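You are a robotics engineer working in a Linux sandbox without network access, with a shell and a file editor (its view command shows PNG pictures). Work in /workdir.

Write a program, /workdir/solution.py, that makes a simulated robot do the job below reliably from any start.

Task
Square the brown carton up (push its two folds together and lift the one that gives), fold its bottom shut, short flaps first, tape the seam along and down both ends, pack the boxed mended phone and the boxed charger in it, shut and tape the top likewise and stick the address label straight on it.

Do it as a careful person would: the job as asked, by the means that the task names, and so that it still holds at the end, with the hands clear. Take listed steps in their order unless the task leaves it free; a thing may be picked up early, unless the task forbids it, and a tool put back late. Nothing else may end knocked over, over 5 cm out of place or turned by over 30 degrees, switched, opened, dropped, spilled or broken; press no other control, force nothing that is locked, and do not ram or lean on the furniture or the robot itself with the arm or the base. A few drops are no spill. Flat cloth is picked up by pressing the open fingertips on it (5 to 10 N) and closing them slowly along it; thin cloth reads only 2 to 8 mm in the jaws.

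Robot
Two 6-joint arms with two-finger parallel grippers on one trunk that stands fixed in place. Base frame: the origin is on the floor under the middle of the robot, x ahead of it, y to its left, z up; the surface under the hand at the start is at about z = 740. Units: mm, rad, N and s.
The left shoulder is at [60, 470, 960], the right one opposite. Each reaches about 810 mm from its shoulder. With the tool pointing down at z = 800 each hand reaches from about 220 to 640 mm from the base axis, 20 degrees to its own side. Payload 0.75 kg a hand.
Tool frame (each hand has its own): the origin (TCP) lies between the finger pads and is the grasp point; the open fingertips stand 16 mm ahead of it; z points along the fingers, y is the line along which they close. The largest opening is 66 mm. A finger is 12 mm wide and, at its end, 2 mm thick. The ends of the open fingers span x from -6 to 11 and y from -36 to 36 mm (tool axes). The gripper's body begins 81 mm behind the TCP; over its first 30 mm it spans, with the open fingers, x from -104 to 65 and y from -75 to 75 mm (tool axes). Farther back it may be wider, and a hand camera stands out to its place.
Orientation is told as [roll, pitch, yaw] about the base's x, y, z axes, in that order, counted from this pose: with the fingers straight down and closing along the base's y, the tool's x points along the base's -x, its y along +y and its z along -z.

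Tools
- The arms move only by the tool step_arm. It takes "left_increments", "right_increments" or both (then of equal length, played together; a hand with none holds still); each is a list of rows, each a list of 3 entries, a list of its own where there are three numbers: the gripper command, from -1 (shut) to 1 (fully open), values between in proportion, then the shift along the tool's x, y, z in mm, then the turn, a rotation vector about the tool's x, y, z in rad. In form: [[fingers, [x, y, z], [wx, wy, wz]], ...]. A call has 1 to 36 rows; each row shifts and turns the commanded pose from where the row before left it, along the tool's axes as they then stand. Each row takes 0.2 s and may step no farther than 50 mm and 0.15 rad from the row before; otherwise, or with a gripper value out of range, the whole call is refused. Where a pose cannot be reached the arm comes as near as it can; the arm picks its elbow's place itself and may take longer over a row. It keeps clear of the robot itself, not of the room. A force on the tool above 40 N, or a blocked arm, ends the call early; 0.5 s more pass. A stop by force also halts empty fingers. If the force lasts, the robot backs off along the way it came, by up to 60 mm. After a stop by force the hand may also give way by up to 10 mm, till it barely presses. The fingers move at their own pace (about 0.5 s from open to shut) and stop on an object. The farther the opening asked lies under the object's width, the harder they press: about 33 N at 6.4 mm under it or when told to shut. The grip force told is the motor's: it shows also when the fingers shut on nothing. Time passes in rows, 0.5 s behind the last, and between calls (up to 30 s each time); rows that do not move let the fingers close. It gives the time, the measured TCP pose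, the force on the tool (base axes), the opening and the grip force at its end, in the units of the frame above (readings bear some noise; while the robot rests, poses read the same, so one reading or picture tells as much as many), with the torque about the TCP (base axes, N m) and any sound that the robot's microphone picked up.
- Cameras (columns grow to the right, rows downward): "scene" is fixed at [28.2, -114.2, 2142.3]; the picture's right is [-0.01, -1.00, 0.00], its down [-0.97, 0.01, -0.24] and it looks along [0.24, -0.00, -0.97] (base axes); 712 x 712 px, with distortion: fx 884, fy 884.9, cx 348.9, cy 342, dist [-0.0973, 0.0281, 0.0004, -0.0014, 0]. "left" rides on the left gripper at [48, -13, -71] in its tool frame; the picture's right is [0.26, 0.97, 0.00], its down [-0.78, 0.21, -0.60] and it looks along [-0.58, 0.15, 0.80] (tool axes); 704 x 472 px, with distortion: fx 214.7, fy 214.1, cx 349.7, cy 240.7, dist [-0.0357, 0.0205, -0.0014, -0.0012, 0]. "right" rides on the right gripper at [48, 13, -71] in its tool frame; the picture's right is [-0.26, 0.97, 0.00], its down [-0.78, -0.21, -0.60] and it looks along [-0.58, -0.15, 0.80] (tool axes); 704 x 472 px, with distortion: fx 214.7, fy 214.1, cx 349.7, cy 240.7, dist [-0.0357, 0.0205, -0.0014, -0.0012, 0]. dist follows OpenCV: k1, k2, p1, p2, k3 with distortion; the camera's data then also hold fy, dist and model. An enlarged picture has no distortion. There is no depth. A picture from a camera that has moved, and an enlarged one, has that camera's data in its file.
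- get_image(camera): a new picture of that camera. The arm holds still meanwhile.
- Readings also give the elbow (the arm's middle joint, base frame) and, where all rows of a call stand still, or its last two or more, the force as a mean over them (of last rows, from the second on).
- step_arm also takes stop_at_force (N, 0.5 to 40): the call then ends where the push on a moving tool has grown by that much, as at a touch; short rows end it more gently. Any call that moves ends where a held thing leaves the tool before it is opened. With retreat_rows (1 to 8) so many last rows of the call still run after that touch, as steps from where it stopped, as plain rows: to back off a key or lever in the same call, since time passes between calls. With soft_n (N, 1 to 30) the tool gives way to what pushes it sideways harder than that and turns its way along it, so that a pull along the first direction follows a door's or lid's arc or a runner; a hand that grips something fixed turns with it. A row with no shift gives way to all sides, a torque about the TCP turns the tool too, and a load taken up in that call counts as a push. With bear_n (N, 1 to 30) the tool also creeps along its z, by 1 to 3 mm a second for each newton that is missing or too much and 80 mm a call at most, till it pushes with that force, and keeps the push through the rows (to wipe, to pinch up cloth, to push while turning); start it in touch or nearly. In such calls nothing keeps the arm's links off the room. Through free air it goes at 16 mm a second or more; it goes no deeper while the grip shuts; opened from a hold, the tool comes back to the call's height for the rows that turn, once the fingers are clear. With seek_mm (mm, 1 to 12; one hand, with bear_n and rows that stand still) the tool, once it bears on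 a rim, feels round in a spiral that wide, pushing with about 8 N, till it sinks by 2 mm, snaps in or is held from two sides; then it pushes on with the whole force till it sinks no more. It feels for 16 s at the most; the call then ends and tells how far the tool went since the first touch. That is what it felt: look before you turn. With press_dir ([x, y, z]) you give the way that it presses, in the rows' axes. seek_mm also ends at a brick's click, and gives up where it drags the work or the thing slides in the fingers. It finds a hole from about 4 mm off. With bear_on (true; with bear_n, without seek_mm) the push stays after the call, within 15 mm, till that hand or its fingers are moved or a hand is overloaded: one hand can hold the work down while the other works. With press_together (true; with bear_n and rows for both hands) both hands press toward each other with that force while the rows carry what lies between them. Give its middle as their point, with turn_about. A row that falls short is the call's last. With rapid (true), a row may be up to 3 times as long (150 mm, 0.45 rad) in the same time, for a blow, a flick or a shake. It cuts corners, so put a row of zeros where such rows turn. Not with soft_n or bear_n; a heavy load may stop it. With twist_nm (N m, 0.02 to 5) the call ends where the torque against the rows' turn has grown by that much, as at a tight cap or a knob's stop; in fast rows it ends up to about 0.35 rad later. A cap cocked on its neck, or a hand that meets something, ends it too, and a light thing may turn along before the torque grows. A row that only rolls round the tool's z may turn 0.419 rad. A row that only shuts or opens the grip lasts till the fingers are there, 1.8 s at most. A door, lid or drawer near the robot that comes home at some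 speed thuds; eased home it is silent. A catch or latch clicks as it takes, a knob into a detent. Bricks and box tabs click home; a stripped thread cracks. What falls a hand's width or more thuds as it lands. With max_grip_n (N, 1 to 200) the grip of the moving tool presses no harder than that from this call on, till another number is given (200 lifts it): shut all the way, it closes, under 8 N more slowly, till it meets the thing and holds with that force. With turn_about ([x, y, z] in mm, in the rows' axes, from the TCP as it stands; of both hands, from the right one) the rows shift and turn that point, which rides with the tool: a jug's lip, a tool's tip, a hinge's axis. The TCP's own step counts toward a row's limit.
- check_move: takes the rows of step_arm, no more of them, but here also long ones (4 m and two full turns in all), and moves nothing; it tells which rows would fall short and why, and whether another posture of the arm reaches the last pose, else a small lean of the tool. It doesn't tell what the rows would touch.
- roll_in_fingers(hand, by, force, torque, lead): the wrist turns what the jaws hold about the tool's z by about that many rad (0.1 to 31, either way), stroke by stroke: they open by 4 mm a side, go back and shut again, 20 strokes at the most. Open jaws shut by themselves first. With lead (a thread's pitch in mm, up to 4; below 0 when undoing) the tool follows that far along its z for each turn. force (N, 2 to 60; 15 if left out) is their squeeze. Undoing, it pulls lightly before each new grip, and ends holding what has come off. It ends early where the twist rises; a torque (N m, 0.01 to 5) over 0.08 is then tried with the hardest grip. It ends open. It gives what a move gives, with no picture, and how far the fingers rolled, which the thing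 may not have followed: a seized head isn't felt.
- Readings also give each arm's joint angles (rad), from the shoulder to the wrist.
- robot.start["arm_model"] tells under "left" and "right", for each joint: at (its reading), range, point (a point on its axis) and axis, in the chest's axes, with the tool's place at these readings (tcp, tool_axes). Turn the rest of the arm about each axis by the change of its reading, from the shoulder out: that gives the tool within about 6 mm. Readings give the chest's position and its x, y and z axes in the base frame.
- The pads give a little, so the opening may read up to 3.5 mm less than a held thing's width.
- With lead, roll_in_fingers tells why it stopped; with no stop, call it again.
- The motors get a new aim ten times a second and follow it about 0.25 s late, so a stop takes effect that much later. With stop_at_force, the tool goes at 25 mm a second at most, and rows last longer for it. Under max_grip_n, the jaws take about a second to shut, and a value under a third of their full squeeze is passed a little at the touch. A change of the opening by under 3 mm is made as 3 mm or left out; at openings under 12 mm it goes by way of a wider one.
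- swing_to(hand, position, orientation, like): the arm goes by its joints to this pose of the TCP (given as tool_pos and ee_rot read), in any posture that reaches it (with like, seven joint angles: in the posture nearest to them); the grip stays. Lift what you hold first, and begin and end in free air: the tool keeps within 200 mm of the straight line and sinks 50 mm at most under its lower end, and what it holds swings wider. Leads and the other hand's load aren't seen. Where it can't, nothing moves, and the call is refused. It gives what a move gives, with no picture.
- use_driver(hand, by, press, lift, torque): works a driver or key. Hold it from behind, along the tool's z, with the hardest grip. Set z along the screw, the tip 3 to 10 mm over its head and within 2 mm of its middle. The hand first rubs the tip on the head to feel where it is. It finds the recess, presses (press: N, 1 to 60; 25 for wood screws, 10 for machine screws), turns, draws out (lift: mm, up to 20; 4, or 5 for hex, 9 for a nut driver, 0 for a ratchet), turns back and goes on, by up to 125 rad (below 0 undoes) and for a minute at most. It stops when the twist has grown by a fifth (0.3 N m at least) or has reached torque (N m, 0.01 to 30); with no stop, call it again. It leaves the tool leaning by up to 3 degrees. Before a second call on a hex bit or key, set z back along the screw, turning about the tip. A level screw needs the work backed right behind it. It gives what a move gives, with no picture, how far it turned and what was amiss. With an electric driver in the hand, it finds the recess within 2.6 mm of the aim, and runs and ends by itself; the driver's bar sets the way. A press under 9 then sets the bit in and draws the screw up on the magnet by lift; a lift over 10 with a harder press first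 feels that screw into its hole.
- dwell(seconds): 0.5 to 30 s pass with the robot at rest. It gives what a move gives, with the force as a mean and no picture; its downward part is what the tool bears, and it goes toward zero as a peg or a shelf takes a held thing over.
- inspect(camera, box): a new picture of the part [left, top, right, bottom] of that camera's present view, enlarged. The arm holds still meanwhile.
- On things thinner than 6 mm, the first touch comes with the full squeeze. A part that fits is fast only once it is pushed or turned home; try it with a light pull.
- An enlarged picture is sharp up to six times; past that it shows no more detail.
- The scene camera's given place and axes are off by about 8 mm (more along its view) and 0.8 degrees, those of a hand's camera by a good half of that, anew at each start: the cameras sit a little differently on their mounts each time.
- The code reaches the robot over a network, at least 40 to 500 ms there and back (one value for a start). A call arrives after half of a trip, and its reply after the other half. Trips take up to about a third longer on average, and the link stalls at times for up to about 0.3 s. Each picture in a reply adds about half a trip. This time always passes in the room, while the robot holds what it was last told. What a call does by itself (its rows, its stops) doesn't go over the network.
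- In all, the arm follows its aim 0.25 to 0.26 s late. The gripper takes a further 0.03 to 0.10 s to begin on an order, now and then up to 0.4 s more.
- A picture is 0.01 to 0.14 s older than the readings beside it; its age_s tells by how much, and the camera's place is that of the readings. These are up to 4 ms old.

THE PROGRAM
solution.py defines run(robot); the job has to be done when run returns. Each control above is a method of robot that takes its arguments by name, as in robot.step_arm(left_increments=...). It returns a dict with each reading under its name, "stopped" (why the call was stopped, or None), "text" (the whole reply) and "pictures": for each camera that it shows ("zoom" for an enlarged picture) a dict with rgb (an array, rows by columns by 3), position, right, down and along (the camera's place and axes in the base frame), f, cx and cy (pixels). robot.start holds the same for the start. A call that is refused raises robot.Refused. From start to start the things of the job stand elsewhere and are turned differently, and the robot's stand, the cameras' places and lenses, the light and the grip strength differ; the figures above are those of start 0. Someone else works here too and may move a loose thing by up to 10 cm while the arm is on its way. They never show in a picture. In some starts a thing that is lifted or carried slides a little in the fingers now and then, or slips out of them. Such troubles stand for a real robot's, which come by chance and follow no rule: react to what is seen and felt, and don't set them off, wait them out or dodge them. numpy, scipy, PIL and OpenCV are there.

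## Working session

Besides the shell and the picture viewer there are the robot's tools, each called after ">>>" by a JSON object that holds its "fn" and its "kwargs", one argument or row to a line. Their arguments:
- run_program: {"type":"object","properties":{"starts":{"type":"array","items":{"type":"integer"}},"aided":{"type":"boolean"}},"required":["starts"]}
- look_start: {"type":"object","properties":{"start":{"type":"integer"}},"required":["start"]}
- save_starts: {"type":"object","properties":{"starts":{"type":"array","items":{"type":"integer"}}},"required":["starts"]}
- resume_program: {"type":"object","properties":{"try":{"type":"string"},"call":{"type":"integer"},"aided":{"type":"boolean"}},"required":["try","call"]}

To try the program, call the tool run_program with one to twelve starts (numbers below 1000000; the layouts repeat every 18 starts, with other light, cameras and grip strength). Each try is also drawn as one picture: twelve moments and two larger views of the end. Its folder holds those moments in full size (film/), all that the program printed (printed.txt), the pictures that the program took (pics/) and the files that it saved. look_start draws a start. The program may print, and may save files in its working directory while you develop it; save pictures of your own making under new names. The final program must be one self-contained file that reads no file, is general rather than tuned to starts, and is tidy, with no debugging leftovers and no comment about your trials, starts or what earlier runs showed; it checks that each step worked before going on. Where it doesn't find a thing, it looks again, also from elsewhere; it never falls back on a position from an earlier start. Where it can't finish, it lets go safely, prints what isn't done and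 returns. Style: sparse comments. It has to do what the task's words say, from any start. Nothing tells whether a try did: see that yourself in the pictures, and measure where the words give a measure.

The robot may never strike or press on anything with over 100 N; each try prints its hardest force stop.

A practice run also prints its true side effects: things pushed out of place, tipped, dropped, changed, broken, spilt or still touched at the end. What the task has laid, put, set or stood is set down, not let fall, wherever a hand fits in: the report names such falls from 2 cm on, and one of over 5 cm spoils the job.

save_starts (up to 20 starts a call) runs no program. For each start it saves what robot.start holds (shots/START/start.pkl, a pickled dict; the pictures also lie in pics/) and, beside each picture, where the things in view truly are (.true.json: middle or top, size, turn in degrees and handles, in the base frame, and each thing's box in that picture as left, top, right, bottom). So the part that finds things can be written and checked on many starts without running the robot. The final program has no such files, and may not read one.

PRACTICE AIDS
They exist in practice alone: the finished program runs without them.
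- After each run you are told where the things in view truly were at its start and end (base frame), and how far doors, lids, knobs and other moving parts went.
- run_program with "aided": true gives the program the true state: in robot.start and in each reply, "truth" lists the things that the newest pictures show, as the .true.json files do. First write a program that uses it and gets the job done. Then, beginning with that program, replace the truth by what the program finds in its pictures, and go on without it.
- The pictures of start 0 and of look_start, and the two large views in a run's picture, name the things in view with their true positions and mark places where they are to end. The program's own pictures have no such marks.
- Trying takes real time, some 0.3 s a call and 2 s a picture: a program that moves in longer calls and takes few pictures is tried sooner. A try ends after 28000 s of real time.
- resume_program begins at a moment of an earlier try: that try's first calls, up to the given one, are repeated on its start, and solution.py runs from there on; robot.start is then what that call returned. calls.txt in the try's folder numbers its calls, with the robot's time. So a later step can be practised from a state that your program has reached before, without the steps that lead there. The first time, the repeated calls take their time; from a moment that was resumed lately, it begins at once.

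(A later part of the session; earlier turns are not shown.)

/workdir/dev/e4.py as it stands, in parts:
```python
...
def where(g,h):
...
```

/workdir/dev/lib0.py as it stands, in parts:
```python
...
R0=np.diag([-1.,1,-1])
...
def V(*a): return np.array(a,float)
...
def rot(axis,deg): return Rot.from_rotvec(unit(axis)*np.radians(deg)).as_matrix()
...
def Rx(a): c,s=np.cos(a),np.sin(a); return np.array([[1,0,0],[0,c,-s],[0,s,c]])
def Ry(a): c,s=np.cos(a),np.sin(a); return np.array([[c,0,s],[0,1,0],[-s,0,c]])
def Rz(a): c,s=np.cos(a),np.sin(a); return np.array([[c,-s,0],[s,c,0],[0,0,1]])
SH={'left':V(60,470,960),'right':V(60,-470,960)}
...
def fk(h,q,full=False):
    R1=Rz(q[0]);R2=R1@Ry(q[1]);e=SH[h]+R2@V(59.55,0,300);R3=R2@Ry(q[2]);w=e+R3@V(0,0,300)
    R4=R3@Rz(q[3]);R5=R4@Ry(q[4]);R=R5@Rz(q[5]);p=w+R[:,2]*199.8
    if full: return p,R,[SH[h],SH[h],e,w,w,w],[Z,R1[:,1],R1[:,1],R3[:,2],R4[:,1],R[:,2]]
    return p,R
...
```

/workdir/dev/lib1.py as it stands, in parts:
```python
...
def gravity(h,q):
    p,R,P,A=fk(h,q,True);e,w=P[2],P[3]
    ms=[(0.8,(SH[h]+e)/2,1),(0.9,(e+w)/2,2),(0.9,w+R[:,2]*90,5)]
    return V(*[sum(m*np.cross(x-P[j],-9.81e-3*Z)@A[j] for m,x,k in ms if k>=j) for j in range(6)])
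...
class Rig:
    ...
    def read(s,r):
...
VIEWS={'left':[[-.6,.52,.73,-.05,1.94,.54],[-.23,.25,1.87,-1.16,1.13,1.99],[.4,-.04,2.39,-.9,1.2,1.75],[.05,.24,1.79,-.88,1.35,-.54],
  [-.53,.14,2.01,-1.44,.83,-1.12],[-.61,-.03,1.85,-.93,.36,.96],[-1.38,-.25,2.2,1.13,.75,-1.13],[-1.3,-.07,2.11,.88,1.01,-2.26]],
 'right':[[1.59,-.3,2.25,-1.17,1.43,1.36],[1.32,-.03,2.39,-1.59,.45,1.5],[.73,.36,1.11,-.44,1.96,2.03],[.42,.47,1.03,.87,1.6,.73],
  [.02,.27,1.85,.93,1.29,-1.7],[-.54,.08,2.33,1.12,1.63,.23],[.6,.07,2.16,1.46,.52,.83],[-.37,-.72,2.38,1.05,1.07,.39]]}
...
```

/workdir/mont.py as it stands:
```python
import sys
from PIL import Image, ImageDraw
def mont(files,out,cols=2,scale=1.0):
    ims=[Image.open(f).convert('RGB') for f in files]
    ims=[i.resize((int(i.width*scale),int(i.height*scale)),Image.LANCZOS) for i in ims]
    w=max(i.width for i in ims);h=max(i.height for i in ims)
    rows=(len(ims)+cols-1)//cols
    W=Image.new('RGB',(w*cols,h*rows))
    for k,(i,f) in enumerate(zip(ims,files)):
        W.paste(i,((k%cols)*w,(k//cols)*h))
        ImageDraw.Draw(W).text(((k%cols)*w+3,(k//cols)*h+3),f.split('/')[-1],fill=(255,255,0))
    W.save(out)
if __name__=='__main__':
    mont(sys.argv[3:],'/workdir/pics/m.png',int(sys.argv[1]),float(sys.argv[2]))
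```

>>> {"fn": "run_program", "kwargs": {
  "starts": [10,15,17],
  "aided": true
}}

```text
start 10: the program ran to its end; ended at 46 s after 29 calls; force stops 0; side effects: none; picture: runs/008_start10/film.png
truly, at the start (base frame, mm): brown carton middle [277.0, -137.0, 742.0], turned -93.0 degrees; boxed mended phone middle [286.0, 149.0, 765.0], turned 159.0 degrees; brown carton inside top [232.0, -135.0, 818.0], turned -93.0 degrees; boxed charger middle [272.0, 44.0, 755.0], turned -8.0 degrees; address label middle [485.0, 119.0, 815.0], turned -108.0 degrees; label feeder middle [510.0, 111.0, 777.0], turned -108.0 degrees; brown carton left top flap middle [364.0, -106.0, 748.0], turned to 0.0 degrees (shut 90.0, open 0.0); brown carton left wall middle [279.0, -102.0, 748.0], turned to 2.0 degrees (shut 90.0, open 0.0); brown carton front top flap middle [366.0, -141.0, 742.0], turned to 0.0 degrees (shut 90.0, open 0.0); brown carton left bottom flap middle [194.0, -98.0, 748.0], turned to 0.0 degrees (shut 90.0, open 0.0); brown carton back top flap middle [359.0, -291.0, 751.0], turned to 0.0 degrees (shut 90.0, open 0.0); brown carton back wall middle [270.0, -287.0, 751.0], turned to 178.0 degrees (shut 90.0, open 0.0); brown carton front bottom flap middle [188.0, -133.0, 742.0], turned to 0.0 degrees (shut 90.0, open 0.0); brown carton back bottom flap middle [181.0, -283.0, 751.0], turned to 0.0 degrees (shut 90.0, open 0.0); leaflet middle [619.0, -195.0, 873.0], turned -89.0 degrees; grey caddy middle [341.0, 390.0, 764.0], turned -90.0 degrees
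truly, at the end (base frame, mm): brown carton middle [277.0, -137.0, 742.0], turned -93.0 degrees; boxed mended phone middle [286.0, 149.0, 765.0], turned 159.0 degrees; brown carton inside top [232.0, -135.0, 818.0], turned -93.0 degrees; boxed charger middle [272.0, 44.0, 755.0], turned -8.0 degrees; address label middle [485.0, 119.0, 815.0], turned -108.0 degrees; red dust blower middle [400.0, 555.0, 800.0], turned -90.0 degrees; orange press pad middle [265.0, -704.0, 767.0], turned -90.0 degrees; red tape gun middle [344.0, -521.0, 769.0], turned 10.0 degrees; press pad rest middle [265.0, -704.0, 752.0], turned -90.0 degrees; blue spray bottle middle [480.0, 550.0, 799.0], turned -90.0 degrees; cracked black glass middle [274.0, -808.0, 768.0], turned -90.0 degrees; bare display middle [258.0, -808.0, 766.0], turned -90.0 degrees
truly, parts that move: brown carton left top flap turns from 90 (shut) to 0 (open) degrees: 0 at the start, 0 to 0 on the way, 0 at the end; brown carton left wall turns from 90 (shut) to 0 (open) degrees: 2 at the start, 2 to 2 on the way, 2 at the end; brown carton front top flap turns from 90 (shut) to 0 (open) degrees: 0 at the start, 0 to 0 on the way, 0 at the end; brown carton left bottom flap turns from 90 (shut) to 0 (open) degrees: 0 at the start, 0 to 0 on the way, 0 at the end; brown carton back top flap turns from 90 (shut) to 0 (open) degrees: 0 at the start, 0 to 0 on the way, 0 at the end; brown carton back wall turns from 90 (shut) to 0 (open) degrees: 178 at the start, 178 to 178 on the way, 178 at the end; brown carton front bottom flap turns from 90 (shut) to 0 (open) degrees: 0 at the start, 0 to 0 on the way, 0 at the end; brown carton back bottom flap turns from 90 (shut) to 0 (open) degrees: 0 at the start, 0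 to 0 on the way, 0 at the end
park t=4.9 | l tip[ 226.5  574.7 1125.1] err[-2.7  1.4 -0.3] F[2.  1.3 3. ] g65.9 | r tip[ 229.2 -574.6 1126.9] err[ 0.  -1.2  1.5] F[ 2.9 -0.4  3.5] g65.9 | box[277.0, -137.0, 742.0] y-93.0 t0 | 
7 [[-0.004, -0.014, -0.005, 0.01, 0.004, -0.012], [-0.014, -0.004, 0.004, 0.027, 0.014, -0.02]]

start 15: the program ran to its end; ended at 52 s after 29 calls; force stops 0; side effects: none; picture: runs/008_start15/film.png
truly, at the start (base frame, mm): brown carton middle [512.0, -139.0, 742.0], turned -91.0 degrees; boxed mended phone middle [450.0, 66.0, 765.0], turned 14.0 degrees; brown carton inside top [468.0, -138.0, 818.0], turned -91.0 degrees; boxed charger middle [419.0, 203.0, 755.0], turned 89.0 degrees; address label middle [587.0, 74.0, 815.0], turned -85.0 degrees; brown carton front bottom flap middle [424.0, -138.0, 742.0], turned to 0.0 degrees (shut 90.0, open 0.0); brown carton left bottom flap middle [428.0, -103.0, 748.0], turned to 0.0 degrees (shut 90.0, open 0.0); brown carton back bottom flap middle [421.0, -288.0, 751.0], turned to 0.0 degrees (shut 90.0, open 0.0); brown carton left wall middle [513.0, -104.0, 748.0], turned to 2.0 degrees (shut 90.0, open 0.0); brown carton back wall middle [510.0, -289.0, 751.0], turned to 178.0 degrees (shut 90.0, open 0.0); brown carton left top flap middle [598.0, -105.0, 748.0], turned to 0.0 degrees (shut 90.0, open 0.0); brown carton front top flap middle [601.0, -140.0, 742.0], turned to 0.0 degrees (shut 90.0, open 0.0); label feeder middle [613.0, 76.0, 777.0], turned -85.0 degrees; brown carton back top flap middle [599.0, -290.0, 751.0], turned to 0.0 degrees (shut 90.0, open 0.0); grey caddy middle [491.0, 390.0, 764.0], turned -90.0 degrees; red tape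 gun middle [494.0, -521.0, 769.0], turned 10.0 degrees
truly, at the end (base frame, mm): brown carton middle [512.0, -139.0, 742.0], turned -91.0 degrees; boxed mended phone middle [450.0, 66.0, 765.0], turned 14.0 degrees; brown carton inside top [468.0, -138.0, 818.0], turned -91.0 degrees; boxed charger middle [419.0, 203.0, 755.0], turned 89.0 degrees; address label middle [587.0, 74.0, 815.0], turned -85.0 degrees; orange press pad middle [415.0, -704.0, 767.0], turned -90.0 degrees
truly, parts that move: brown carton front bottom flap turns from 90 (shut) to 0 (open) degrees: 0 at the start, 0 to 0 on the way, 0 at the end; brown carton left bottom flap turns from 90 (shut) to 0 (open) degrees: 0 at the start, 0 to 0 on the way, 0 at the end; brown carton back bottom flap turns from 90 (shut) to 0 (open) degrees: 0 at the start, 0 to 0 on the way, 0 at the end; brown carton left wall turns from 90 (shut) to 0 (open) degrees: 2 at the start, 2 to 2 on the way, 2 at the end; brown carton back wall turns from 90 (shut) to 0 (open) degrees: 178 at the start, 178 to 178 on the way, 178 at the end; brown carton left top flap turns from 90 (shut) to 0 (open) degrees: 0 at the start, 0 to 0 on the way, 0 at the end; brown carton front top flap turns from 90 (shut) to 0 (open) degrees: 0 at the start, 0 to 0 on the way, 0 at the end; brown carton back top flap turns from 90 (shut) to 0 (open) degrees: 0 at the start, 0 to 0 on the way, 0 at the end
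park t=4.5 | l tip[ 224.8  573.9 1126.2] err[-4.4  0.5  0.8] F[1.5 3.  2.8] g65.9 | r tip[ 225.8 -573.1 1125.3] err[-3.4  0.3 -0.1] F[ 3.5 -0.3  3. ] g65.9 | box[512.0, -139.0, 742.0] y-91.0 t0 | 
7 [[-0.009, -0.009, -0.005, 0.014, 0.011, -0.014], [-0.016, -0.013, 0.006, 0.023, 0.012, -0.013]]

start 17: the program ran to its end; ended at 57 s after 29 calls; force stops 0; side effects: none; picture: runs/008_start17/film.png
truly, at the start (base frame, mm): brown carton middle [435.0, -138.0, 742.0], turned -92.0 degrees; boxed mended phone middle [252.0, 91.0, 765.0], turned -98.0 degrees; brown carton inside top [390.0, -136.0, 818.0], turned -92.0 degrees; boxed charger middle [347.0, 77.0, 755.0], turned 167.0 degrees; address label middle [523.0, 110.0, 815.0], turned -62.0 degrees; brown carton back wall middle [430.0, -288.0, 751.0], turned to 178.0 degrees (shut 90.0, open 0.0); brown carton back bottom flap middle [341.0, -285.0, 751.0], turned to 0.0 degrees (shut 90.0, open 0.0); brown carton back top flap middle [518.0, -291.0, 751.0], turned to 0.0 degrees (shut 90.0, open 0.0); brown carton front bottom flap middle [346.0, -135.0, 742.0], turned to 0.0 degrees (shut 90.0, open 0.0); brown carton left wall middle [436.0, -103.0, 748.0], turned to 2.0 degrees (shut 90.0, open 0.0); brown carton left bottom flap middle [351.0, -100.0, 748.0], turned to 0.0 degrees (shut 90.0, open 0.0); brown carton front top flap middle [523.0, -141.0, 742.0], turned to 0.0 degrees (shut 90.0, open 0.0); brown carton left top flap middle [521.0, -106.0, 748.0], turned to 0.0 degrees (shut 90.0, open 0.0); label feeder middle [546.0, 122.0, 777.0], turned -62.0 degrees; red tape gun middle [394.0, -521.0, 769.0], turned 10.0 degrees; leaflet middle [716.0, -282.0, 873.0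], turned -97.0 degrees
truly, at the end (base frame, mm): brown carton middle [435.0, -138.0, 742.0], turned -92.0 degrees; boxed mended phone middle [252.0, 91.0, 765.0], turned -98.0 degrees; brown carton inside top [390.0, -136.0, 818.0], turned -92.0 degrees; boxed charger middle [347.0, 77.0, 755.0], turned 167.0 degrees; address label middle [523.0, 110.0, 815.0], turned -62.0 degrees; orange press pad middle [315.0, -704.0, 767.0], turned -90.0 degrees; red dust blower middle [450.0, 555.0, 800.0], turned -90.0 degrees; press pad rest middle [315.0, -704.0, 752.0], turned -90.0 degrees; red tape gun middle [394.0, -521.0, 769.0], turned 10.0 degrees
truly, parts that move: brown carton back wall turns from 90 (shut) to 0 (open) degrees: 178 at the start, 178 to 178 on the way, 178 at the end; brown carton back bottom flap turns from 90 (shut) to 0 (open) degrees: 0 at the start, 0 to 0 on the way, 0 at the end; brown carton back top flap turns from 90 (shut) to 0 (open) degrees: 0 at the start, 0 to 0 on the way, 0 at the end; brown carton front bottom flap turns from 90 (shut) to 0 (open) degrees: 0 at the start, 0 to 0 on the way, 0 at the end; brown carton left wall turns from 90 (shut) to 0 (open) degrees: 2 at the start, 2 to 2 on the way, 2 at the end; brown carton left bottom flap turns from 90 (shut) to 0 (open) degrees: 0 at the start, 0 to 0 on the way, 0 at the end; brown carton front top flap turns from 90 (shut) to 0 (open) degrees: 0 at the start, 0 to 0 on the way, 0 at the end; brown carton left top flap turns from 90 (shut) to 0 (open) degrees: 0 at the start, 0 to 0 on the way, 0 at the end
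park t=5.0 | l tip[ 227.4  576.3 1127.6] err[-1.9  2.9  2.2] F[2.8 0.1 3.1] g66.0 | r tip[ 227.1 -574.6 1125.7] err[-2.  -1.2  0.3] F[ 3.4 -1.4  3.2] g66.0 | box[435.0, -138.0, 742.0] y-92.0 t0 | 
7 [[-0.002, -0.016, -0.003, 0.001, 0.004, -0.005], [-0.021, -0.015, 0.011, 0.027, 0.016, -0.023]]
```

```bash
cd /workdir
cat > dev/cal.py <<'EOF'
from scipy.optimize import least_squares
class Cam:
    def __init__(s,P):
        s.rgb=P['rgb'];s.c=V(*P['position'])
        u,_,vt=np.linalg.svd(np.c_[P['right'],P['down'],P['along']]);s.R=u@vt
        s.K=np.array([[P['f'],0,P['cx']],[0,P.get('fy',P['f']),P['cy']],[0,0,1.]]);s.dist=V(*P.get('dist',[0]*5))
    def project(s,pts):
        d=(np.asarray(pts,float)-s.c)@s.R;z=np.maximum(d[...,2],1e-3)
        x,y=np.clip(d[...,0]/z,-3,3),np.clip(d[...,1]/z,-3,3);k1,k2,p1,p2,k3=s.dist;r=x*x+y*y;k=1+r*(k1+r*(k2+r*k3))
        return np.stack([s.K[0,0]*(x*k+2*p1*x*y+p2*(r+2*x*x))+s.K[0,2],s.K[1,1]*(y*k+p1*(r+2*y*y)+2*p2*x*y)+s.K[1,2]],-1)
    def sheet(s,o,a,b,size):
        i,j=np.meshgrid(np.arange(size[0]),np.arange(size[1]))
        uv=(s.project(o+i[...,None]*a+j[...,None]*b)+PIX).astype(np.float32);H,W=s.rgb.shape[:2]
        ok=(uv[...,0]>0)&(uv[...,1]>0)&(uv[...,0]<W-1)&(uv[...,1]<H-1)
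        return cv2.remap(s.rgb,uv[...,0],uv[...,1],cv2.INTER_CUBIC,borderMode=cv2.BORDER_REPLICATE),ok
PIX=-0.5
SHEETS=[(V(780,650,785),V(0,-1.1,0),V(-1.1,0,0),(1300,600)),(V(790,150,1060),V(0,-1.1,0),V(-.45,0,-1),(720,340))]
def features(cam):
    sift=cv2.SIFT_create(1200,contrastThreshold=.02);out=[]
    for o,a,b,size in SHEETS:
        im,ok=cam.sheet(o,a,b,size);im=cv2.cvtColor(im,cv2.COLOR_RGB2GRAY)
        ok=cv2.erode(ok.astype(np.uint8),np.ones((9,9)))
        kp={(round(k.pt[0]),round(k.pt[1])):k for k in sift.detect(im,ok) if k.size<14}
        kp=[cv2.KeyPoint(*k.pt,k.size,0,k.response,k.octave) for k in kp.values()]
        if len(kp)<5: out.append(None);continue
        kp,des=sift.compute(im,kp);xy=np.array([k.pt for k in kp])-.25
        d=(o+xy[:,:1]*a+xy[:,1:]*b-cam.c)@cam.R;des=np.sqrt(des/des.sum(1,keepdims=True))
        out.append((d/np.linalg.norm(d,axis=1,keepdims=True),des))
    return out
def meet(c1,d1,c2,d2):
    n=np.cross(d1,d2);nn=np.maximum((n*n).sum(-1),1e-9);b=c2-c1
    t1=(np.cross(b,d2)*n).sum(-1)/nn;t2=(np.cross(b,d1)*n).sum(-1)/nn
    return (b*n).sum(-1)/np.sqrt(nn),t1,t2,np.sqrt(nn)
def calibrate(views):
    cams=[v[0] for v in views];F=[features(c) for c in cams];M=[]
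    for i in range(len(views)):
        for j in range(i):
            if views[i][1]==views[j][1]=='scene': continue
            for A,B in zip(F[i],F[j]):
                if A is None or B is None: continue
                S=A[1]@B[1].T;b=S.argmax(1);top=np.sqrt(np.maximum(2-2*np.sort(S,1)[:,-2:],0));a=np.arange(len(b))
                ok=(top[:,1]<.8*top[:,0])&(S.argmax(0)[b]==a)&(top[:,1]<.5)
                gap,t1,t2,sn=meet(cams[i].c,A[0]@cams[i].R.T,cams[j].c,B[0][b]@cams[j].R.T)
                z=cams[i].c[2]+t1*(A[0]@cams[i].R.T)[:,2]
                ok&=(abs(gap)<70)&(t1>90)&(t2>90)&(z>600)&(z<1150)&(sn>.15)
                k=np.flatnonzero(ok)
                if len(k)>=4: M+=[(i,j,*A[0][m],*B[0][b[m]]) for m in k[np.argsort(top[k,1])][:60]]
    M=np.array(M);I,J=M[:,0].astype(int),M[:,1].astype(int);f=V(*[min(c.K[0,0],2000) for c in cams])
    def poses(x):
        out=[]
        for cam,h,q in views:
            y=x[{'left':0,'right':12,'scene':24}[h]:]
            out.append(corrected(cam,h,q,y))
        return np.array([o[0] for o in out]),np.array([o[1] for o in out])
    def gaps(x):
        C,R=poses(x)
        gap,t1,t2,_=meet(C[I],np.einsum('nij,nj->ni',R[I],M[:,2:5]),C[J],np.einsum('nij,nj->ni',R[J],M[:,5:8]))
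        return gap,np.sqrt((t1/f[I])**2+(t2/f[J])**2+1)
    prior=np.r_[np.tile([.025,.02,.02,.05,.04,.03]+[3]*3+[.006]*3,2),[8]*3,[.012]*3];x=np.zeros(30)
    for scale in (12,6,3,1.5,1,.6,.4,.4,.4):
        gap,sig=gaps(x);w=1/(1+(gap/sig/scale)**2)/sig/max(scale,1)
        Jm=np.array([(gaps(x+np.eye(30)[k]*prior*.01)[0]-gap)*w/.01 for k in range(30)]).T
        H=Jm.T@Jm+np.eye(30)
        x=x-prior*np.linalg.solve(H,Jm.T@(gap*w)+x/prior)
    gap,sig=gaps(x);good=abs(gap/sig)<1
    return x,dict(n=len(M),good=good.sum(),rms=np.median(abs(gap/sig)),per=[int((good&((I==i)|(J==i))).sum()) for i in range(len(views))],cov=np.linalg.inv(H)*np.outer(prior,prior))
def corrected(cam,h,q,y):
    if h=='scene': return cam.c+y[:3],cam.R@Rot.from_rotvec(y[3:6]).as_matrix()
    p0,Ra=fk(h,q);p,R=fk(h,q+y[:6])
    return p+R@(Ra.T@(cam.c-p0)+y[6:9]),R@Ra.T@cam.R@Rot.from_rotvec(y[9:12]).as_matrix()
EOF
cat > dev/t_cal.py <<'EOF'
for f in ('lib0','lib1','cal'): exec(open(f'dev/{f}.py').read())
import time,sys
from PIL import Image,ImageDraw
np.set_printoptions(precision=2)
tiles=[]
for run in sys.argv[1:]:
    sc,log,T=pickle.load(open(f'runs/{run}/log.pkl','rb'))
    views=[(Cam(P),'scene',None) for P in sc[1:]]+[(Cam(l['P']),l['h'],l['q']) for l in log]
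    t0=time.time();x,info=calibrate(views);cov=info.pop('cov');print(run,info,round(time.time()-t0,1))
    print(' L',x[:6]*100,x[6:9],x[9:12]*100,'\n R',x[12:18]*100,x[18:21],x[21:24]*100,'\n S',x[24:27],x[27:]*100)
    print(' sd',np.sqrt(np.diag(cov))[[0,1,2,3,4,5,12,13,14,15,16,17]]*100)
    cam=views[0][0];cam.c,cam.R=corrected(cam,'scene',None,x[24:])
    for nm,z in (('address label',815),('boxed charger',770),('boxed mended phone',790)):
        t=T[nm];a=rot(Z,t['yaw']);o=V(*t['centre'][:2],z)
        im,_=cam.sheet(o-a@V(80,-80,0),a@V(.5,0,0),a@V(0,-.5,0),(320,320));im=Image.fromarray(im);d=ImageDraw.Draw(im)
        w,h=t['size'][:2];d.rectangle([160-w,160-h,160+w,160+h],outline='red');tiles.append(im)
    if run.endswith('10'):
        for h,o,ref in (('right',12,V(1.835,0.203,-0.262,-4.439,-0.585,1.292)),('left',0,V(0.732,-1.741,2.299,-4.418,-3.658,1.369))):
            E=np.array([fk(h,q+x[o:o+6])[0]-fk(h,q+ref/100)[0] for q in map(np.array,VIEWS[h])]);print(h,E.mean(0),E.std(0))
W=Image.new('RGB',(320*min(6,len(tiles)),320*((len(tiles)+5)//6)))
for i,t in enumerate(tiles): W.paste(t,(i%6*320,i//6*320))
W.save('pics/m.png')
EOF
python3 dev/t_cal.py 008_start10 008_start15 008_start17
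```

```text
008_start10 {'n': 6863, 'good': np.int64(5957), 'rms': np.float64(0.19313815949339844), 'per': [613, 447, 1063, 886, 470, 871, 248, 91, 538, 1063, 866, 276, 601, 705, 847, 648, 934, 747]} 7.2
 L [ 0.83 -1.54  0.8  -4.09 -4.01  4.56] [ 4.9  -0.58 -2.93] [-0.73 -0.71 -0.32] 
 R [ 0.98 -0.1  -0.39 -4.69 -0.44  0.64] [ 2.11 -0.49 -1.41] [ 0.03 -0.58 -0.32] 
 S [  2.97   1.06 -10.64] [-0.47 -0.02  0.85]
 sd [0.04 0.1  0.09 0.02 0.04 0.59 0.04 0.1  0.08 0.03 0.05 0.59]
right [ 1.79 -2.58  1.39] [1.2  0.92 0.42]
left [ 3.27 -0.91  3.81] [1.32 2.33 1.4 ]
008_start15 {'n': 6958, 'good': np.int64(6132), 'rms': np.float64(0.1561594226685267), 'per': [389, 445, 1034, 797, 987, 830, 409, 9, 997, 798, 649, 467, 798, 539, 919, 465, 1001, 731]} 7.1
 L [-1.26  0.29 -0.08  1.27 -1.81 -1.92] [  3.62  -0.83 -13.12] [-0.36 -0.73 -0.67] 
 R [-2.64 -0.13  0.6   4.99  1.19 -0.13] [ 0.06  0.89 -6.53] [-0.32  0.28  0.18] 
 S [0.51 6.5  4.92] [ 0.92 -0.76 -0.35]
 sd [0.06 0.08 0.08 0.02 0.03 0.59 0.05 0.12 0.12 0.04 0.06 0.59]
008_start17 {'n': 6812, 'good': np.int64(5919), 'rms': np.float64(0.16862201470891086), 'per': [382, 370, 1095, 835, 682, 758, 500, 279, 734, 822, 802, 399, 793, 517, 995, 406, 793, 676]} 6.8
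 L [ 0.3  -0.31  0.06 -1.3  -1.16 -2.33] [ 0.58  1.37 -8.09] [-0.43 -0.59 -0.61] 
 R [ 0.96  0.43 -0.14 -2.92 -1.37 -0.09] [-2.84 -0.13  6.84] [ 0.09 -0.47 -0.36] 
 S [  6.13  -1.08 -13.52] [-0.02  0.5  -1.75]
 sd [0.04 0.08 0.08 0.02 0.03 0.59 0.05 0.1  0.09 0.04 0.05 0.58]
```

View /workdir/pics/m.png

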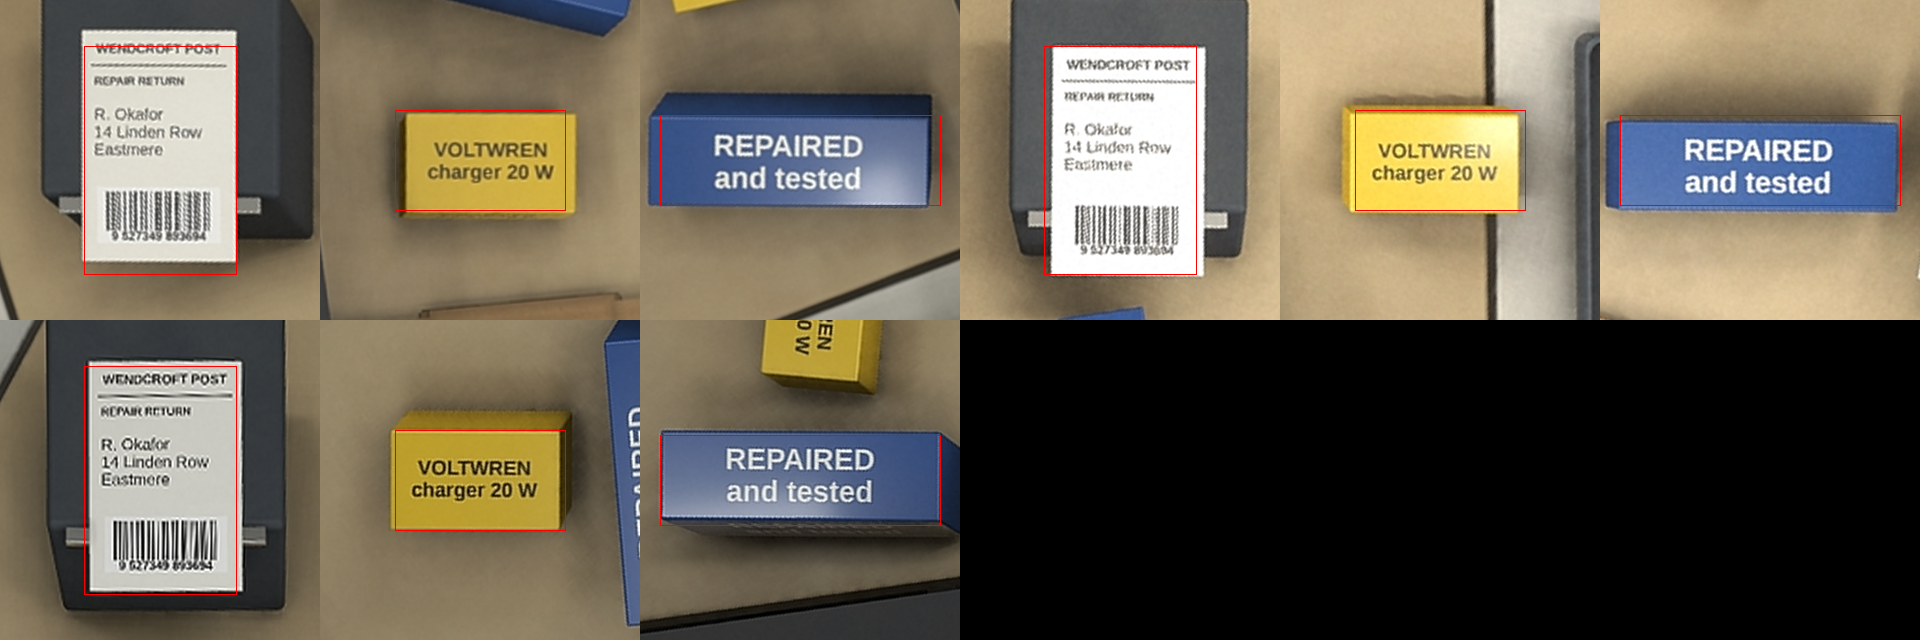

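```bash
cd /workdir; cat > dev/t_cal2.py <<'EOF'
for f in ('lib0','lib1','cal'): exec(open(f'dev/{f}.py').read())
import time,sys,os
np.set_printoptions(precision=2)
src=open('dev/cal.py').read()
exec(src[src.index('def calibrate'):src.index('    def poses')].replace('def calibrate','def matches')+'    return M\n')
def label_err(cam,T):
    out=[]
    for nm,z in (('address label',815),('boxed charger',770),('boxed mended phone',790)):
        t=T[nm];a=rot(Z,t['yaw']);o=V(*t['centre'][:2],z)
        im,_=cam.sheet(o-a@V(90,-90,0),a@V(.5,0,0),a@V(0,-.5,0),(361,361));im=cv2.GaussianBlur(im.astype(np.float32),(0,0),1)
        if nm[0]!='a': continue
        m=(im.min(2)>.72*np.percentile(im.min(2),90)).astype(np.uint8)
        c=max(cv2.findContours(m,cv2.RETR_EXTERNAL,cv2.CHAIN_APPROX_NONE)[0],key=cv2.contourArea)
        m=cv2.morphologyEx(cv2.drawContours(m*0,[c],-1,1,-1),cv2.MORPH_OPEN,np.ones((41,41)));r=cv2.minAreaRect(cv2.findNonZero(m))
        out.append((a@V(r[0][0]-180,180-r[0][1],0))[:2]/2)
    return np.ravel(out)
for run in sys.argv[1:]:
  sc,log,T=pickle.load(open(f'runs/{run}/log.pkl','rb'))
  views=[(Cam(P),'scene',None) for P in sc[1:]]+[(Cam(l['P']),l['h'],l['q']) for l in log]
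  cams=[v[0] for v in views];f=V(*[min(c.K[0,0],2000) for c in cams])
  fn=f'runs/{run}/M.npy'
  M=np.load(fn) if os.path.exists(fn) else matches(views);np.save(fn,M)
  I,J=M[:,0].astype(int),M[:,1].astype(int)
  G=[gravity(h,q) if q is not None else None for c,h,q in views]
  for mode in ('base','pix','flex','flex+pix','noise','flex+pix+noise'):
    prior=np.r_[np.tile([.025,.02,.02,.05,.04,.03]+[3]*3+[.006]*3,2),[8]*3,[.012]*3,
       np.r_[0,.002,.004,.01,.01,0, 0,0,0,.005,.005,0]*('flex' in mode)+1e-9,np.r_[1,1,.01,.01]*('pix' in mode)+1e-9]
    if 'noise' in mode: prior=np.r_[prior,np.tile([.001,.0007,.0007,.0015,.0015,.002],16)]
    N=len(prior);x=np.zeros(N)
    def poses(x):
        out=[]
        for k,(cam,h,q) in enumerate(views):
            y=x[{'left':0,'right':12,'scene':24}[h]:][:12].copy()
            if h!='scene':
                y[:6]+=x[30:36]*G[k]+x[36:42]*np.tanh(G[k]/.05)
                if N>46: y[:6]+=x[46+6*(k-2):][:6]
            out.append(corrected(cam,h,q,y))
        return np.array([o[0] for o in out]),np.array([o[1] for o in out])
    def rays(d,K,x):
        d=d/d[:,2:];hand=(K>1)[:,None]
        d=d+hand*np.c_[x[42]/215+d[:,0]*np.where(K%2,x[44],x[45]),x[43]/215+d[:,1]*np.where(K%2,x[44],x[45]),0*K];return d/np.linalg.norm(d,axis=1,keepdims=True)
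    def gaps(x):
        C,R=poses(x);d1=np.einsum('nij,nj->ni',R[I],rays(M[:,2:5],I,x))
        gap,t1,t2,sn=meet(C[I],d1,C[J],np.einsum('nij,nj->ni',R[J],rays(M[:,5:8],J,x)))
        sig=np.sqrt((t1/f[I])**2+(t2/f[J])**2+1)
        return gap,sig,C[I]+d1*t1[:,None],sn
    for scale in (12,6,3,1.5,1,.6,.4,.4,.3,.3):
        gap,sig,Pt,sn=gaps(x);r0=gap/sig;w=1/(1+(r0/scale)**2)/max(scale,1)
        def rr(x): o=gaps(x);return o[0]/o[1]
        Jm=np.array([(rr(x+np.eye(N)[k]*prior*.01)-r0)*w/.01 if prior[k]>1e-8 else 0*r0 for k in range(N)]).T
        H=Jm.T@Jm+np.eye(N);x=x-prior*np.linalg.solve(H,Jm.T@(r0*w)+x/prior)
    cam=Cam(sc[1]);cam.c,cam.R=corrected(cam,'scene',None,x[24:])
    s=(np.linalg.norm(Pt[:,:2]-T['address label']['centre'][:2],axis=1)<45)&(abs(r0)<1)
    print(run,mode,'med',np.median(abs(r0)).round(3),'label',label_err(cam,T),np.median(Pt[s,2]).round(1),'mounts',x[6:9],x[18:21],x[30:42][[1,2,3,4,9,10]]*100,x[42:46]*V(1,1,100,100))
EOF
OMP_NUM_THREADS=1 python3 dev/t_cal2.py 008_start10 008_start15 008_start17
```

```text
008_start10 base med 0.194 label [ 7.13 -1.53] 818.6 mounts [ 4.81 -0.61 -2.9 ] [ 2.1  -0.49 -1.43] [0. 0. 0. 0. 0. 0.] [0. 0. 0. 0.]
008_start10 pix med 0.192 label [ 6.89 -1.45] 818.5 mounts [ 4.83 -0.51 -2.76] [ 1.75 -0.47 -0.58] [0. 0. 0. 0. 0. 0.] [-0.15  0.08  0.28  0.04]
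008_start10 flex med 0.182 label [ 6.89 -1.45] 817.7 mounts [ 5.12 -0.17 -3.58] [ 1.93 -0.63 -1.57] [-0.01 -0.07  0.1   0.03  0.04 -0.02] [0. 0. 0. 0.]
008_start10 flex+pix med 0.178 label [ 6.89 -1.45] 817.6 mounts [ 5.11  0.38 -2.95] [ 1.75 -0.19 -1.15] [-0.01 -0.09  0.05 -0.03  0.06 -0.02] [-0.49  0.27  0.15  0.28]
008_start10 noise med 0.133 label [ 7.28 -1.05] 818.3 mounts [ 4.75 -1.05 -3.79] [ 2.35 -0.96 -0.3 ] [0. 0. 0. 0. 0. 0.] [0. 0. 0. 0.]
008_start10 flex+pix+noise med 0.132 label [ 6.97 -1.21] 817.5 mounts [ 4.49 -0.71 -2.97] [ 2.38 -0.56 -0.09] [ 0.   -0.03  0.22  0.14 -0.03 -0.04] [-0.3   0.24  0.02  0.29]
008_start15 base med 0.157 label [ 0.08 -3.89] 813.6 mounts [  3.61  -0.85 -13.08] [ 0.07  0.9  -6.48] [0. 0. 0. 0. 0. 0.] [0. 0. 0. 0.]
008_start15 pix med 0.159 label [-0.1  -3.91] 813.5 mounts [  3.18  -0.83 -11.78] [-0.47  0.77 -4.75] [0. 0. 0. 0. 0. 0.] [-0.04  0.37  0.42  0.24]
008_start15 flex med 0.156 label [-0.4  -4.05] 813.8 mounts [  3.48  -0.86 -12.84] [-0.01  1.01 -6.52] [ 0.    0.04  0.14  0.07 -0.08 -0.04] [0. 0. 0. 0.]
008_start15 flex+pix med 0.158 label [-0.48 -4.  ] 813.4 mounts [  3.07  -0.85 -11.48] [-0.42  0.82 -4.84] [ 0.    0.02  0.16  0.14 -0.08 -0.04] [-0.01  0.39  0.38  0.25]
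008_start15 noise med 0.155 label [-0.49 -4.53] 813.6 mounts [  3.32  -0.87 -11.46] [-0.48  0.77 -5.75] [0. 0. 0. 0. 0. 0.] [0. 0. 0. 0.]
008_start15 flex+pix+noise med 0.157 label [-1.33 -4.86] 812.9 mounts [ 3.14 -0.83 -9.82] [-0.66  0.82 -4.26] [ 0.01  0.08  0.34 -0.   -0.12  0.02] [-0.05  0.48  0.31  0.16]
008_start17 base med 0.168 label [ 2.94 -1.27] 815.4 mounts [ 0.59  1.34 -8.07] [-2.83 -0.12  6.77] [0. 0. 0. 0. 0. 0.] [0. 0. 0. 0.]
008_start17 pix med 0.167 label [ 3.28 -1.37] 815.5 mounts [ 0.13  1.41 -7.51] [-2.37  0.2   5.49] [0. 0. 0. 0. 0. 0.] [-0.05 -0.14 -0.42  0.22]
008_start17 flex med 0.167 label [ 3.06 -1.49] 814.6 mounts [ 0.51  1.34 -7.94] [-2.86 -0.08  6.97] [-0.01  0.01  0.08  0.02  0.01  0.01] [0. 0. 0. 0.]
008_start17 flex+pix med 0.166 label [ 3.17 -1.71] 815.0 mounts [ 0.14  1.41 -7.57] [-2.33  0.21  5.45] [-0.   -0.01  0.04 -0.    0.01  0.01] [-0.05 -0.1  -0.46  0.21]
008_start17 noise med 0.151 label [ 3.17 -1.71] 814.9 mounts [ 0.62  1.27 -7.85] [-2.56 -0.05  6.49] [0. 0. 0. 0. 0. 0.] [0. 0. 0. 0.]
008_start17 flex+pix+noise med 0.15 label [ 3.17 -1.71] 815.0 mounts [ 0.38  1.41 -7.55] [-1.95  0.32  5.17] [-0.   -0.04  0.14 -0.16 -0.06  0.03] [-0.13 -0.03 -0.48  0.17]
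```

```bash
cd /workdir; cat > dev/fit5.py <<'EOF'
exec(open('dev/lib0.py').read());exec(open('dev/lib1.py').read())
from scipy.optimize import least_squares
np.set_printoptions(precision=2)
def fk2(h,q,b,l,t):
    R1=Rx(t[0])@Ry(t[1])@Rz(q[0]);R2=R1@Ry(q[1]);e=SH[h]+b+R2@V(59.55,l[3],300+l[0]);R3=R2@Ry(q[2]);w=e+R3@V(0,0,300+l[1])
    R=R3@Rz(q[3])@Ry(q[4])@Rz(q[5]);return w+R[:,2]*199.8,R
for run in ('007_start10',):
  log=pickle.load(open(f'runs/{run}/log.pkl','rb'))
  for h in ('right','left'):
    L=[l for l in log if l['h']==h and l['t'] and l['t']['centre'][2]>850]
    def res(x,mode):
        o=[]
        for l in L:
            p,R=fk2(h,l['q']+x[6:12]*.01,x[12:15]*('b' in mode),x[15:19]*('l' in mode),x[19:21]*.01*('t' in mode));o+=list(p+R@x[:3]-l['t']['centre'])
            Ro=R@Rot.from_rotvec(x[3:6]*.01).as_matrix()@R0
            o.append(np.degrees(np.arccos(Ro[2,2]))-l['t']['tilt'])
            ax=Ro[:,0];o.append(((np.degrees(np.arctan2(ax[1],ax[0]))-l['t']['yaw']+90)%180-90)*np.hypot(ax[0],ax[1]))
        return np.r_[o,x[3:]*.03]
    for mode in ('-','b','l','t','bl','blt'):
        r=least_squares(res,np.zeros(21),args=(mode,),loss='soft_l1',f_scale=1.5)
        print(h,mode,np.median(np.abs(r.fun[:len(L)*5].reshape(-1,5)),0),r.x[:3],r.x[6:12],r.x[12:15],r.x[15:19],r.x[19:])
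EOF
python3 dev/fit5.py
```

```text
right - [0.8  0.56 0.37 0.26 0.25] [ 0.13 -0.25 11.48] [ 1.83  0.2  -0.26 -4.44 -0.59  1.29] [0. 0. 0.] [0. 0. 0. 0.] [0. 0.]
right b [0.25 0.39 0.3  0.29 0.25] [ 0.06 -0.13 10.99] [ 1.4   0.1   0.02 -4.61 -0.36  1.1 ] [-0.58  2.65  0.2 ] [0. 0. 0. 0.] [0. 0.]
right l [0.67 0.47 0.29 0.29 0.25] [ 0.14 -0.09 11.35] [ 1.55  0.14 -0.04 -4.63 -0.34  1.18] [-0. -0.  0.] [0.75 1.06 0.   1.57] [0. 0.]
right t [0.66 0.52 0.44 0.29 0.25] [ 0.01 -0.21 11.41] [ 1.84 -1.02 -0.33 -4.44 -0.47  1.28] [ 0. -0.  0.] [-0.  0. -0. -0.] [-0.84  0.99]
right bl [0.22 0.37 0.3  0.28 0.25] [ 0.05 -0.14 10.95] [ 1.41  0.08  0.09 -4.56 -0.27  1.1 ] [-0.9   2.76  0.76] [-0.31  0.57  0.   -0.41] [0. 0.]
right blt [0.28 0.35 0.29 0.26 0.22] [-0.04 -0.12 11.02] [ 1.4  -0.72 -0.03 -4.6  -0.24  1.07] [-1.28  2.53  1.01] [-0.29  0.65 -0.   -0.34] [-0.52  0.81]
left - [0.53 0.94 1.02 0.23 0.22] [-3.74  0.24 11.14] [ 0.73 -1.74  2.3  -4.42 -3.66  1.39] [0. 0. 0.] [0. 0. 0. 0.] [0. 0.]
left b [0.37 0.35 0.53 0.25 0.17] [-3.52  0.05 13.29] [ 1.2  -0.9   0.7  -4.21 -4.08  1.55] [-5.84  2.3  -0.2 ] [0. 0. 0. 0.] [0. 0.]
left l [0.53 0.98 0.61 0.27 0.21] [-3.71  0.26 11.78] [ 0.63 -1.45  1.74 -4.41 -4.28  1.31] [ 0. -0.  0.] [-0.89 -2.8   0.    0.56] [0. 0.]
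left t [0.57 0.88 0.93 0.25 0.24] [-3.56  0.27 11.17] [ 0.73  0.22  2.29 -4.48 -3.66  1.43] [-0. -0. -0.] [ 0. -0. -0. -0.] [-1.56 -1.23]
left bl [0.35 0.35 0.5  0.23 0.18] [-3.51  0.05 13.28] [ 1.21 -0.93  0.74 -4.23 -3.96  1.56] [-6.22  2.38  0.29] [-0.33  0.76  0.    0.16] [0. 0.]
left blt [0.3  0.37 0.34 0.22 0.18] [-3.48  0.01 13.23] [ 1.28 -0.53  0.54 -4.1  -3.98  1.64] [-6.52  2.15  0.59] [-0.01  0.13 -0.   -0.29] [-0.48  0.35]
```

```bash
cd /workdir; python3 - <<'EOF'
s=open('dev/cal.py').read()
s=s.replace("{'left':0,'right':12,'scene':24}","AT")
s=s.replace("prior=np.r_[np.tile([.025,.02,.02,.05,.04,.03]+[3]*3+[.006]*3,2),[8]*3,[.012]*3];x=np.zeros(30)","prior=np.r_[np.tile([.02,.01,.01,.05,.03,.03]+[3,3,7]+[.006]*3+[4,4,1.5],2),[8]*3,[.012]*3];x=np.zeros(36)")
s=s.replace("np.eye(30)","np.eye(36)").replace("range(30)","range(36)")
s=s.replace("return p+R@(Ra.T","return p+y[12:15]+R@(Ra.T")
s=s.replace("PIX=-0.5","PIX=-0.5\nAT={'left':0,'right':15,'scene':30}")
open('dev/cal.py','w').write(s)
EOF
cat > dev/t_cal.py <<'EOF'
for f in ('lib0','lib1','cal'): exec(open(f'dev/{f}.py').read())
import time,sys
np.set_printoptions(precision=2)
src=open('dev/t_cal2.py').read();exec(src[src.index('def label_err'):src.index('for run in')])
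for run in sys.argv[1:]:
    sc,log,T=pickle.load(open(f'runs/{run}/log.pkl','rb'))
    views=[(Cam(P),'scene',None) for P in sc[1:]]+[(Cam(l['P']),l['h'],l['q']) for l in log]
    t0=time.time();x,info=calibrate(views);cov=info.pop('cov');print(run,info['rms'],round(time.time()-t0,1))
    print(' L',x[:6]*100,x[6:9],x[9:12]*100,x[12:15],'\n R',x[15:21]*100,x[21:24],x[24:27]*100,x[27:30],'\n S',x[30:33],x[33:]*100)
    cam=views[0][0];cam.c,cam.R=corrected(cam,'scene',None,x[30:]);print(' label',label_err(cam,T))
    np.save(f'runs/{run}/x.npy',x)
    if run.endswith('10'):
        for h,ref,b in (('right',V(1.4,.1,.02,-4.61,-.36,1.1),V(-.58,2.65,.2)),('left',V(1.2,-.9,.7,-4.21,-4.08,1.55),V(-5.84,2.3,-.2))):
            o=AT[h];E=np.array([fk(h,q+x[o:o+6])[0]+x[o+12:o+15]-fk(h,q+ref/100)[0]-b for q in map(np.array,VIEWS[h])]);print(h,E.mean(0),E.std(0))
EOF
python3 dev/t_cal.py 008_start10 008_start15 008_start17
```

```text
008_start10 0.151117321002647 8.6
 L [ 0.87 -0.99  0.82 -4.11 -4.09  4.42] [ 4.76 -1.14 -2.33] [-0.72 -0.61 -0.22] [-0.5  -0.41  3.37] 
 R [ 1.07 -0.51 -0.38 -4.67 -0.26  0.71] [ 2.16 -1.04 -1.31] [-0.03 -0.41 -0.17] [-0.32  0.35 -2.91] 
 S [  3.28   0.22 -12.86] [-0.49 -0.18  0.87]
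 label [ 6.41 -1.3 ]
right [ 1.25 -3.11  0.18] [0.69 0.76 0.74]
left [ 4.25 -3.59  3.5 ] [0.27 0.31 0.09]
008_start15 0.15559269232349804 8.9
 L [-1.19  0.29 -0.1   1.27 -1.8  -1.93] [  3.63  -0.81 -13.27] [-0.36 -0.73 -0.66] [-0.56 -0.42 -0.08] 
 R [-2.49 -0.11  0.56  5.    1.2  -0.12] [ 0.11  0.96 -6.63] [-0.33  0.28  0.18] [ 0.49 -1.13 -0.11] 
 S [0.31 6.17 5.32] [ 0.92 -0.77 -0.43]
 label [-0.17 -3.98]
008_start17 0.16776169022174223 8.2
 L [-0.03 -0.31  0.05 -1.3  -1.14 -2.3 ] [ 0.48  1.39 -8.26] [-0.42 -0.58 -0.62] [ 1.04 -0.24  0.13] 
 R [ 0.56  0.42 -0.12 -2.92 -1.37 -0.1 ] [-2.88 -0.18  6.88] [ 0.11 -0.47 -0.35] [-2.4   0.49  0.34] 
 S [  5.42  -1.02 -13.39] [-0.05  0.62 -1.41]
 label [ 3.08 -2.61]
```

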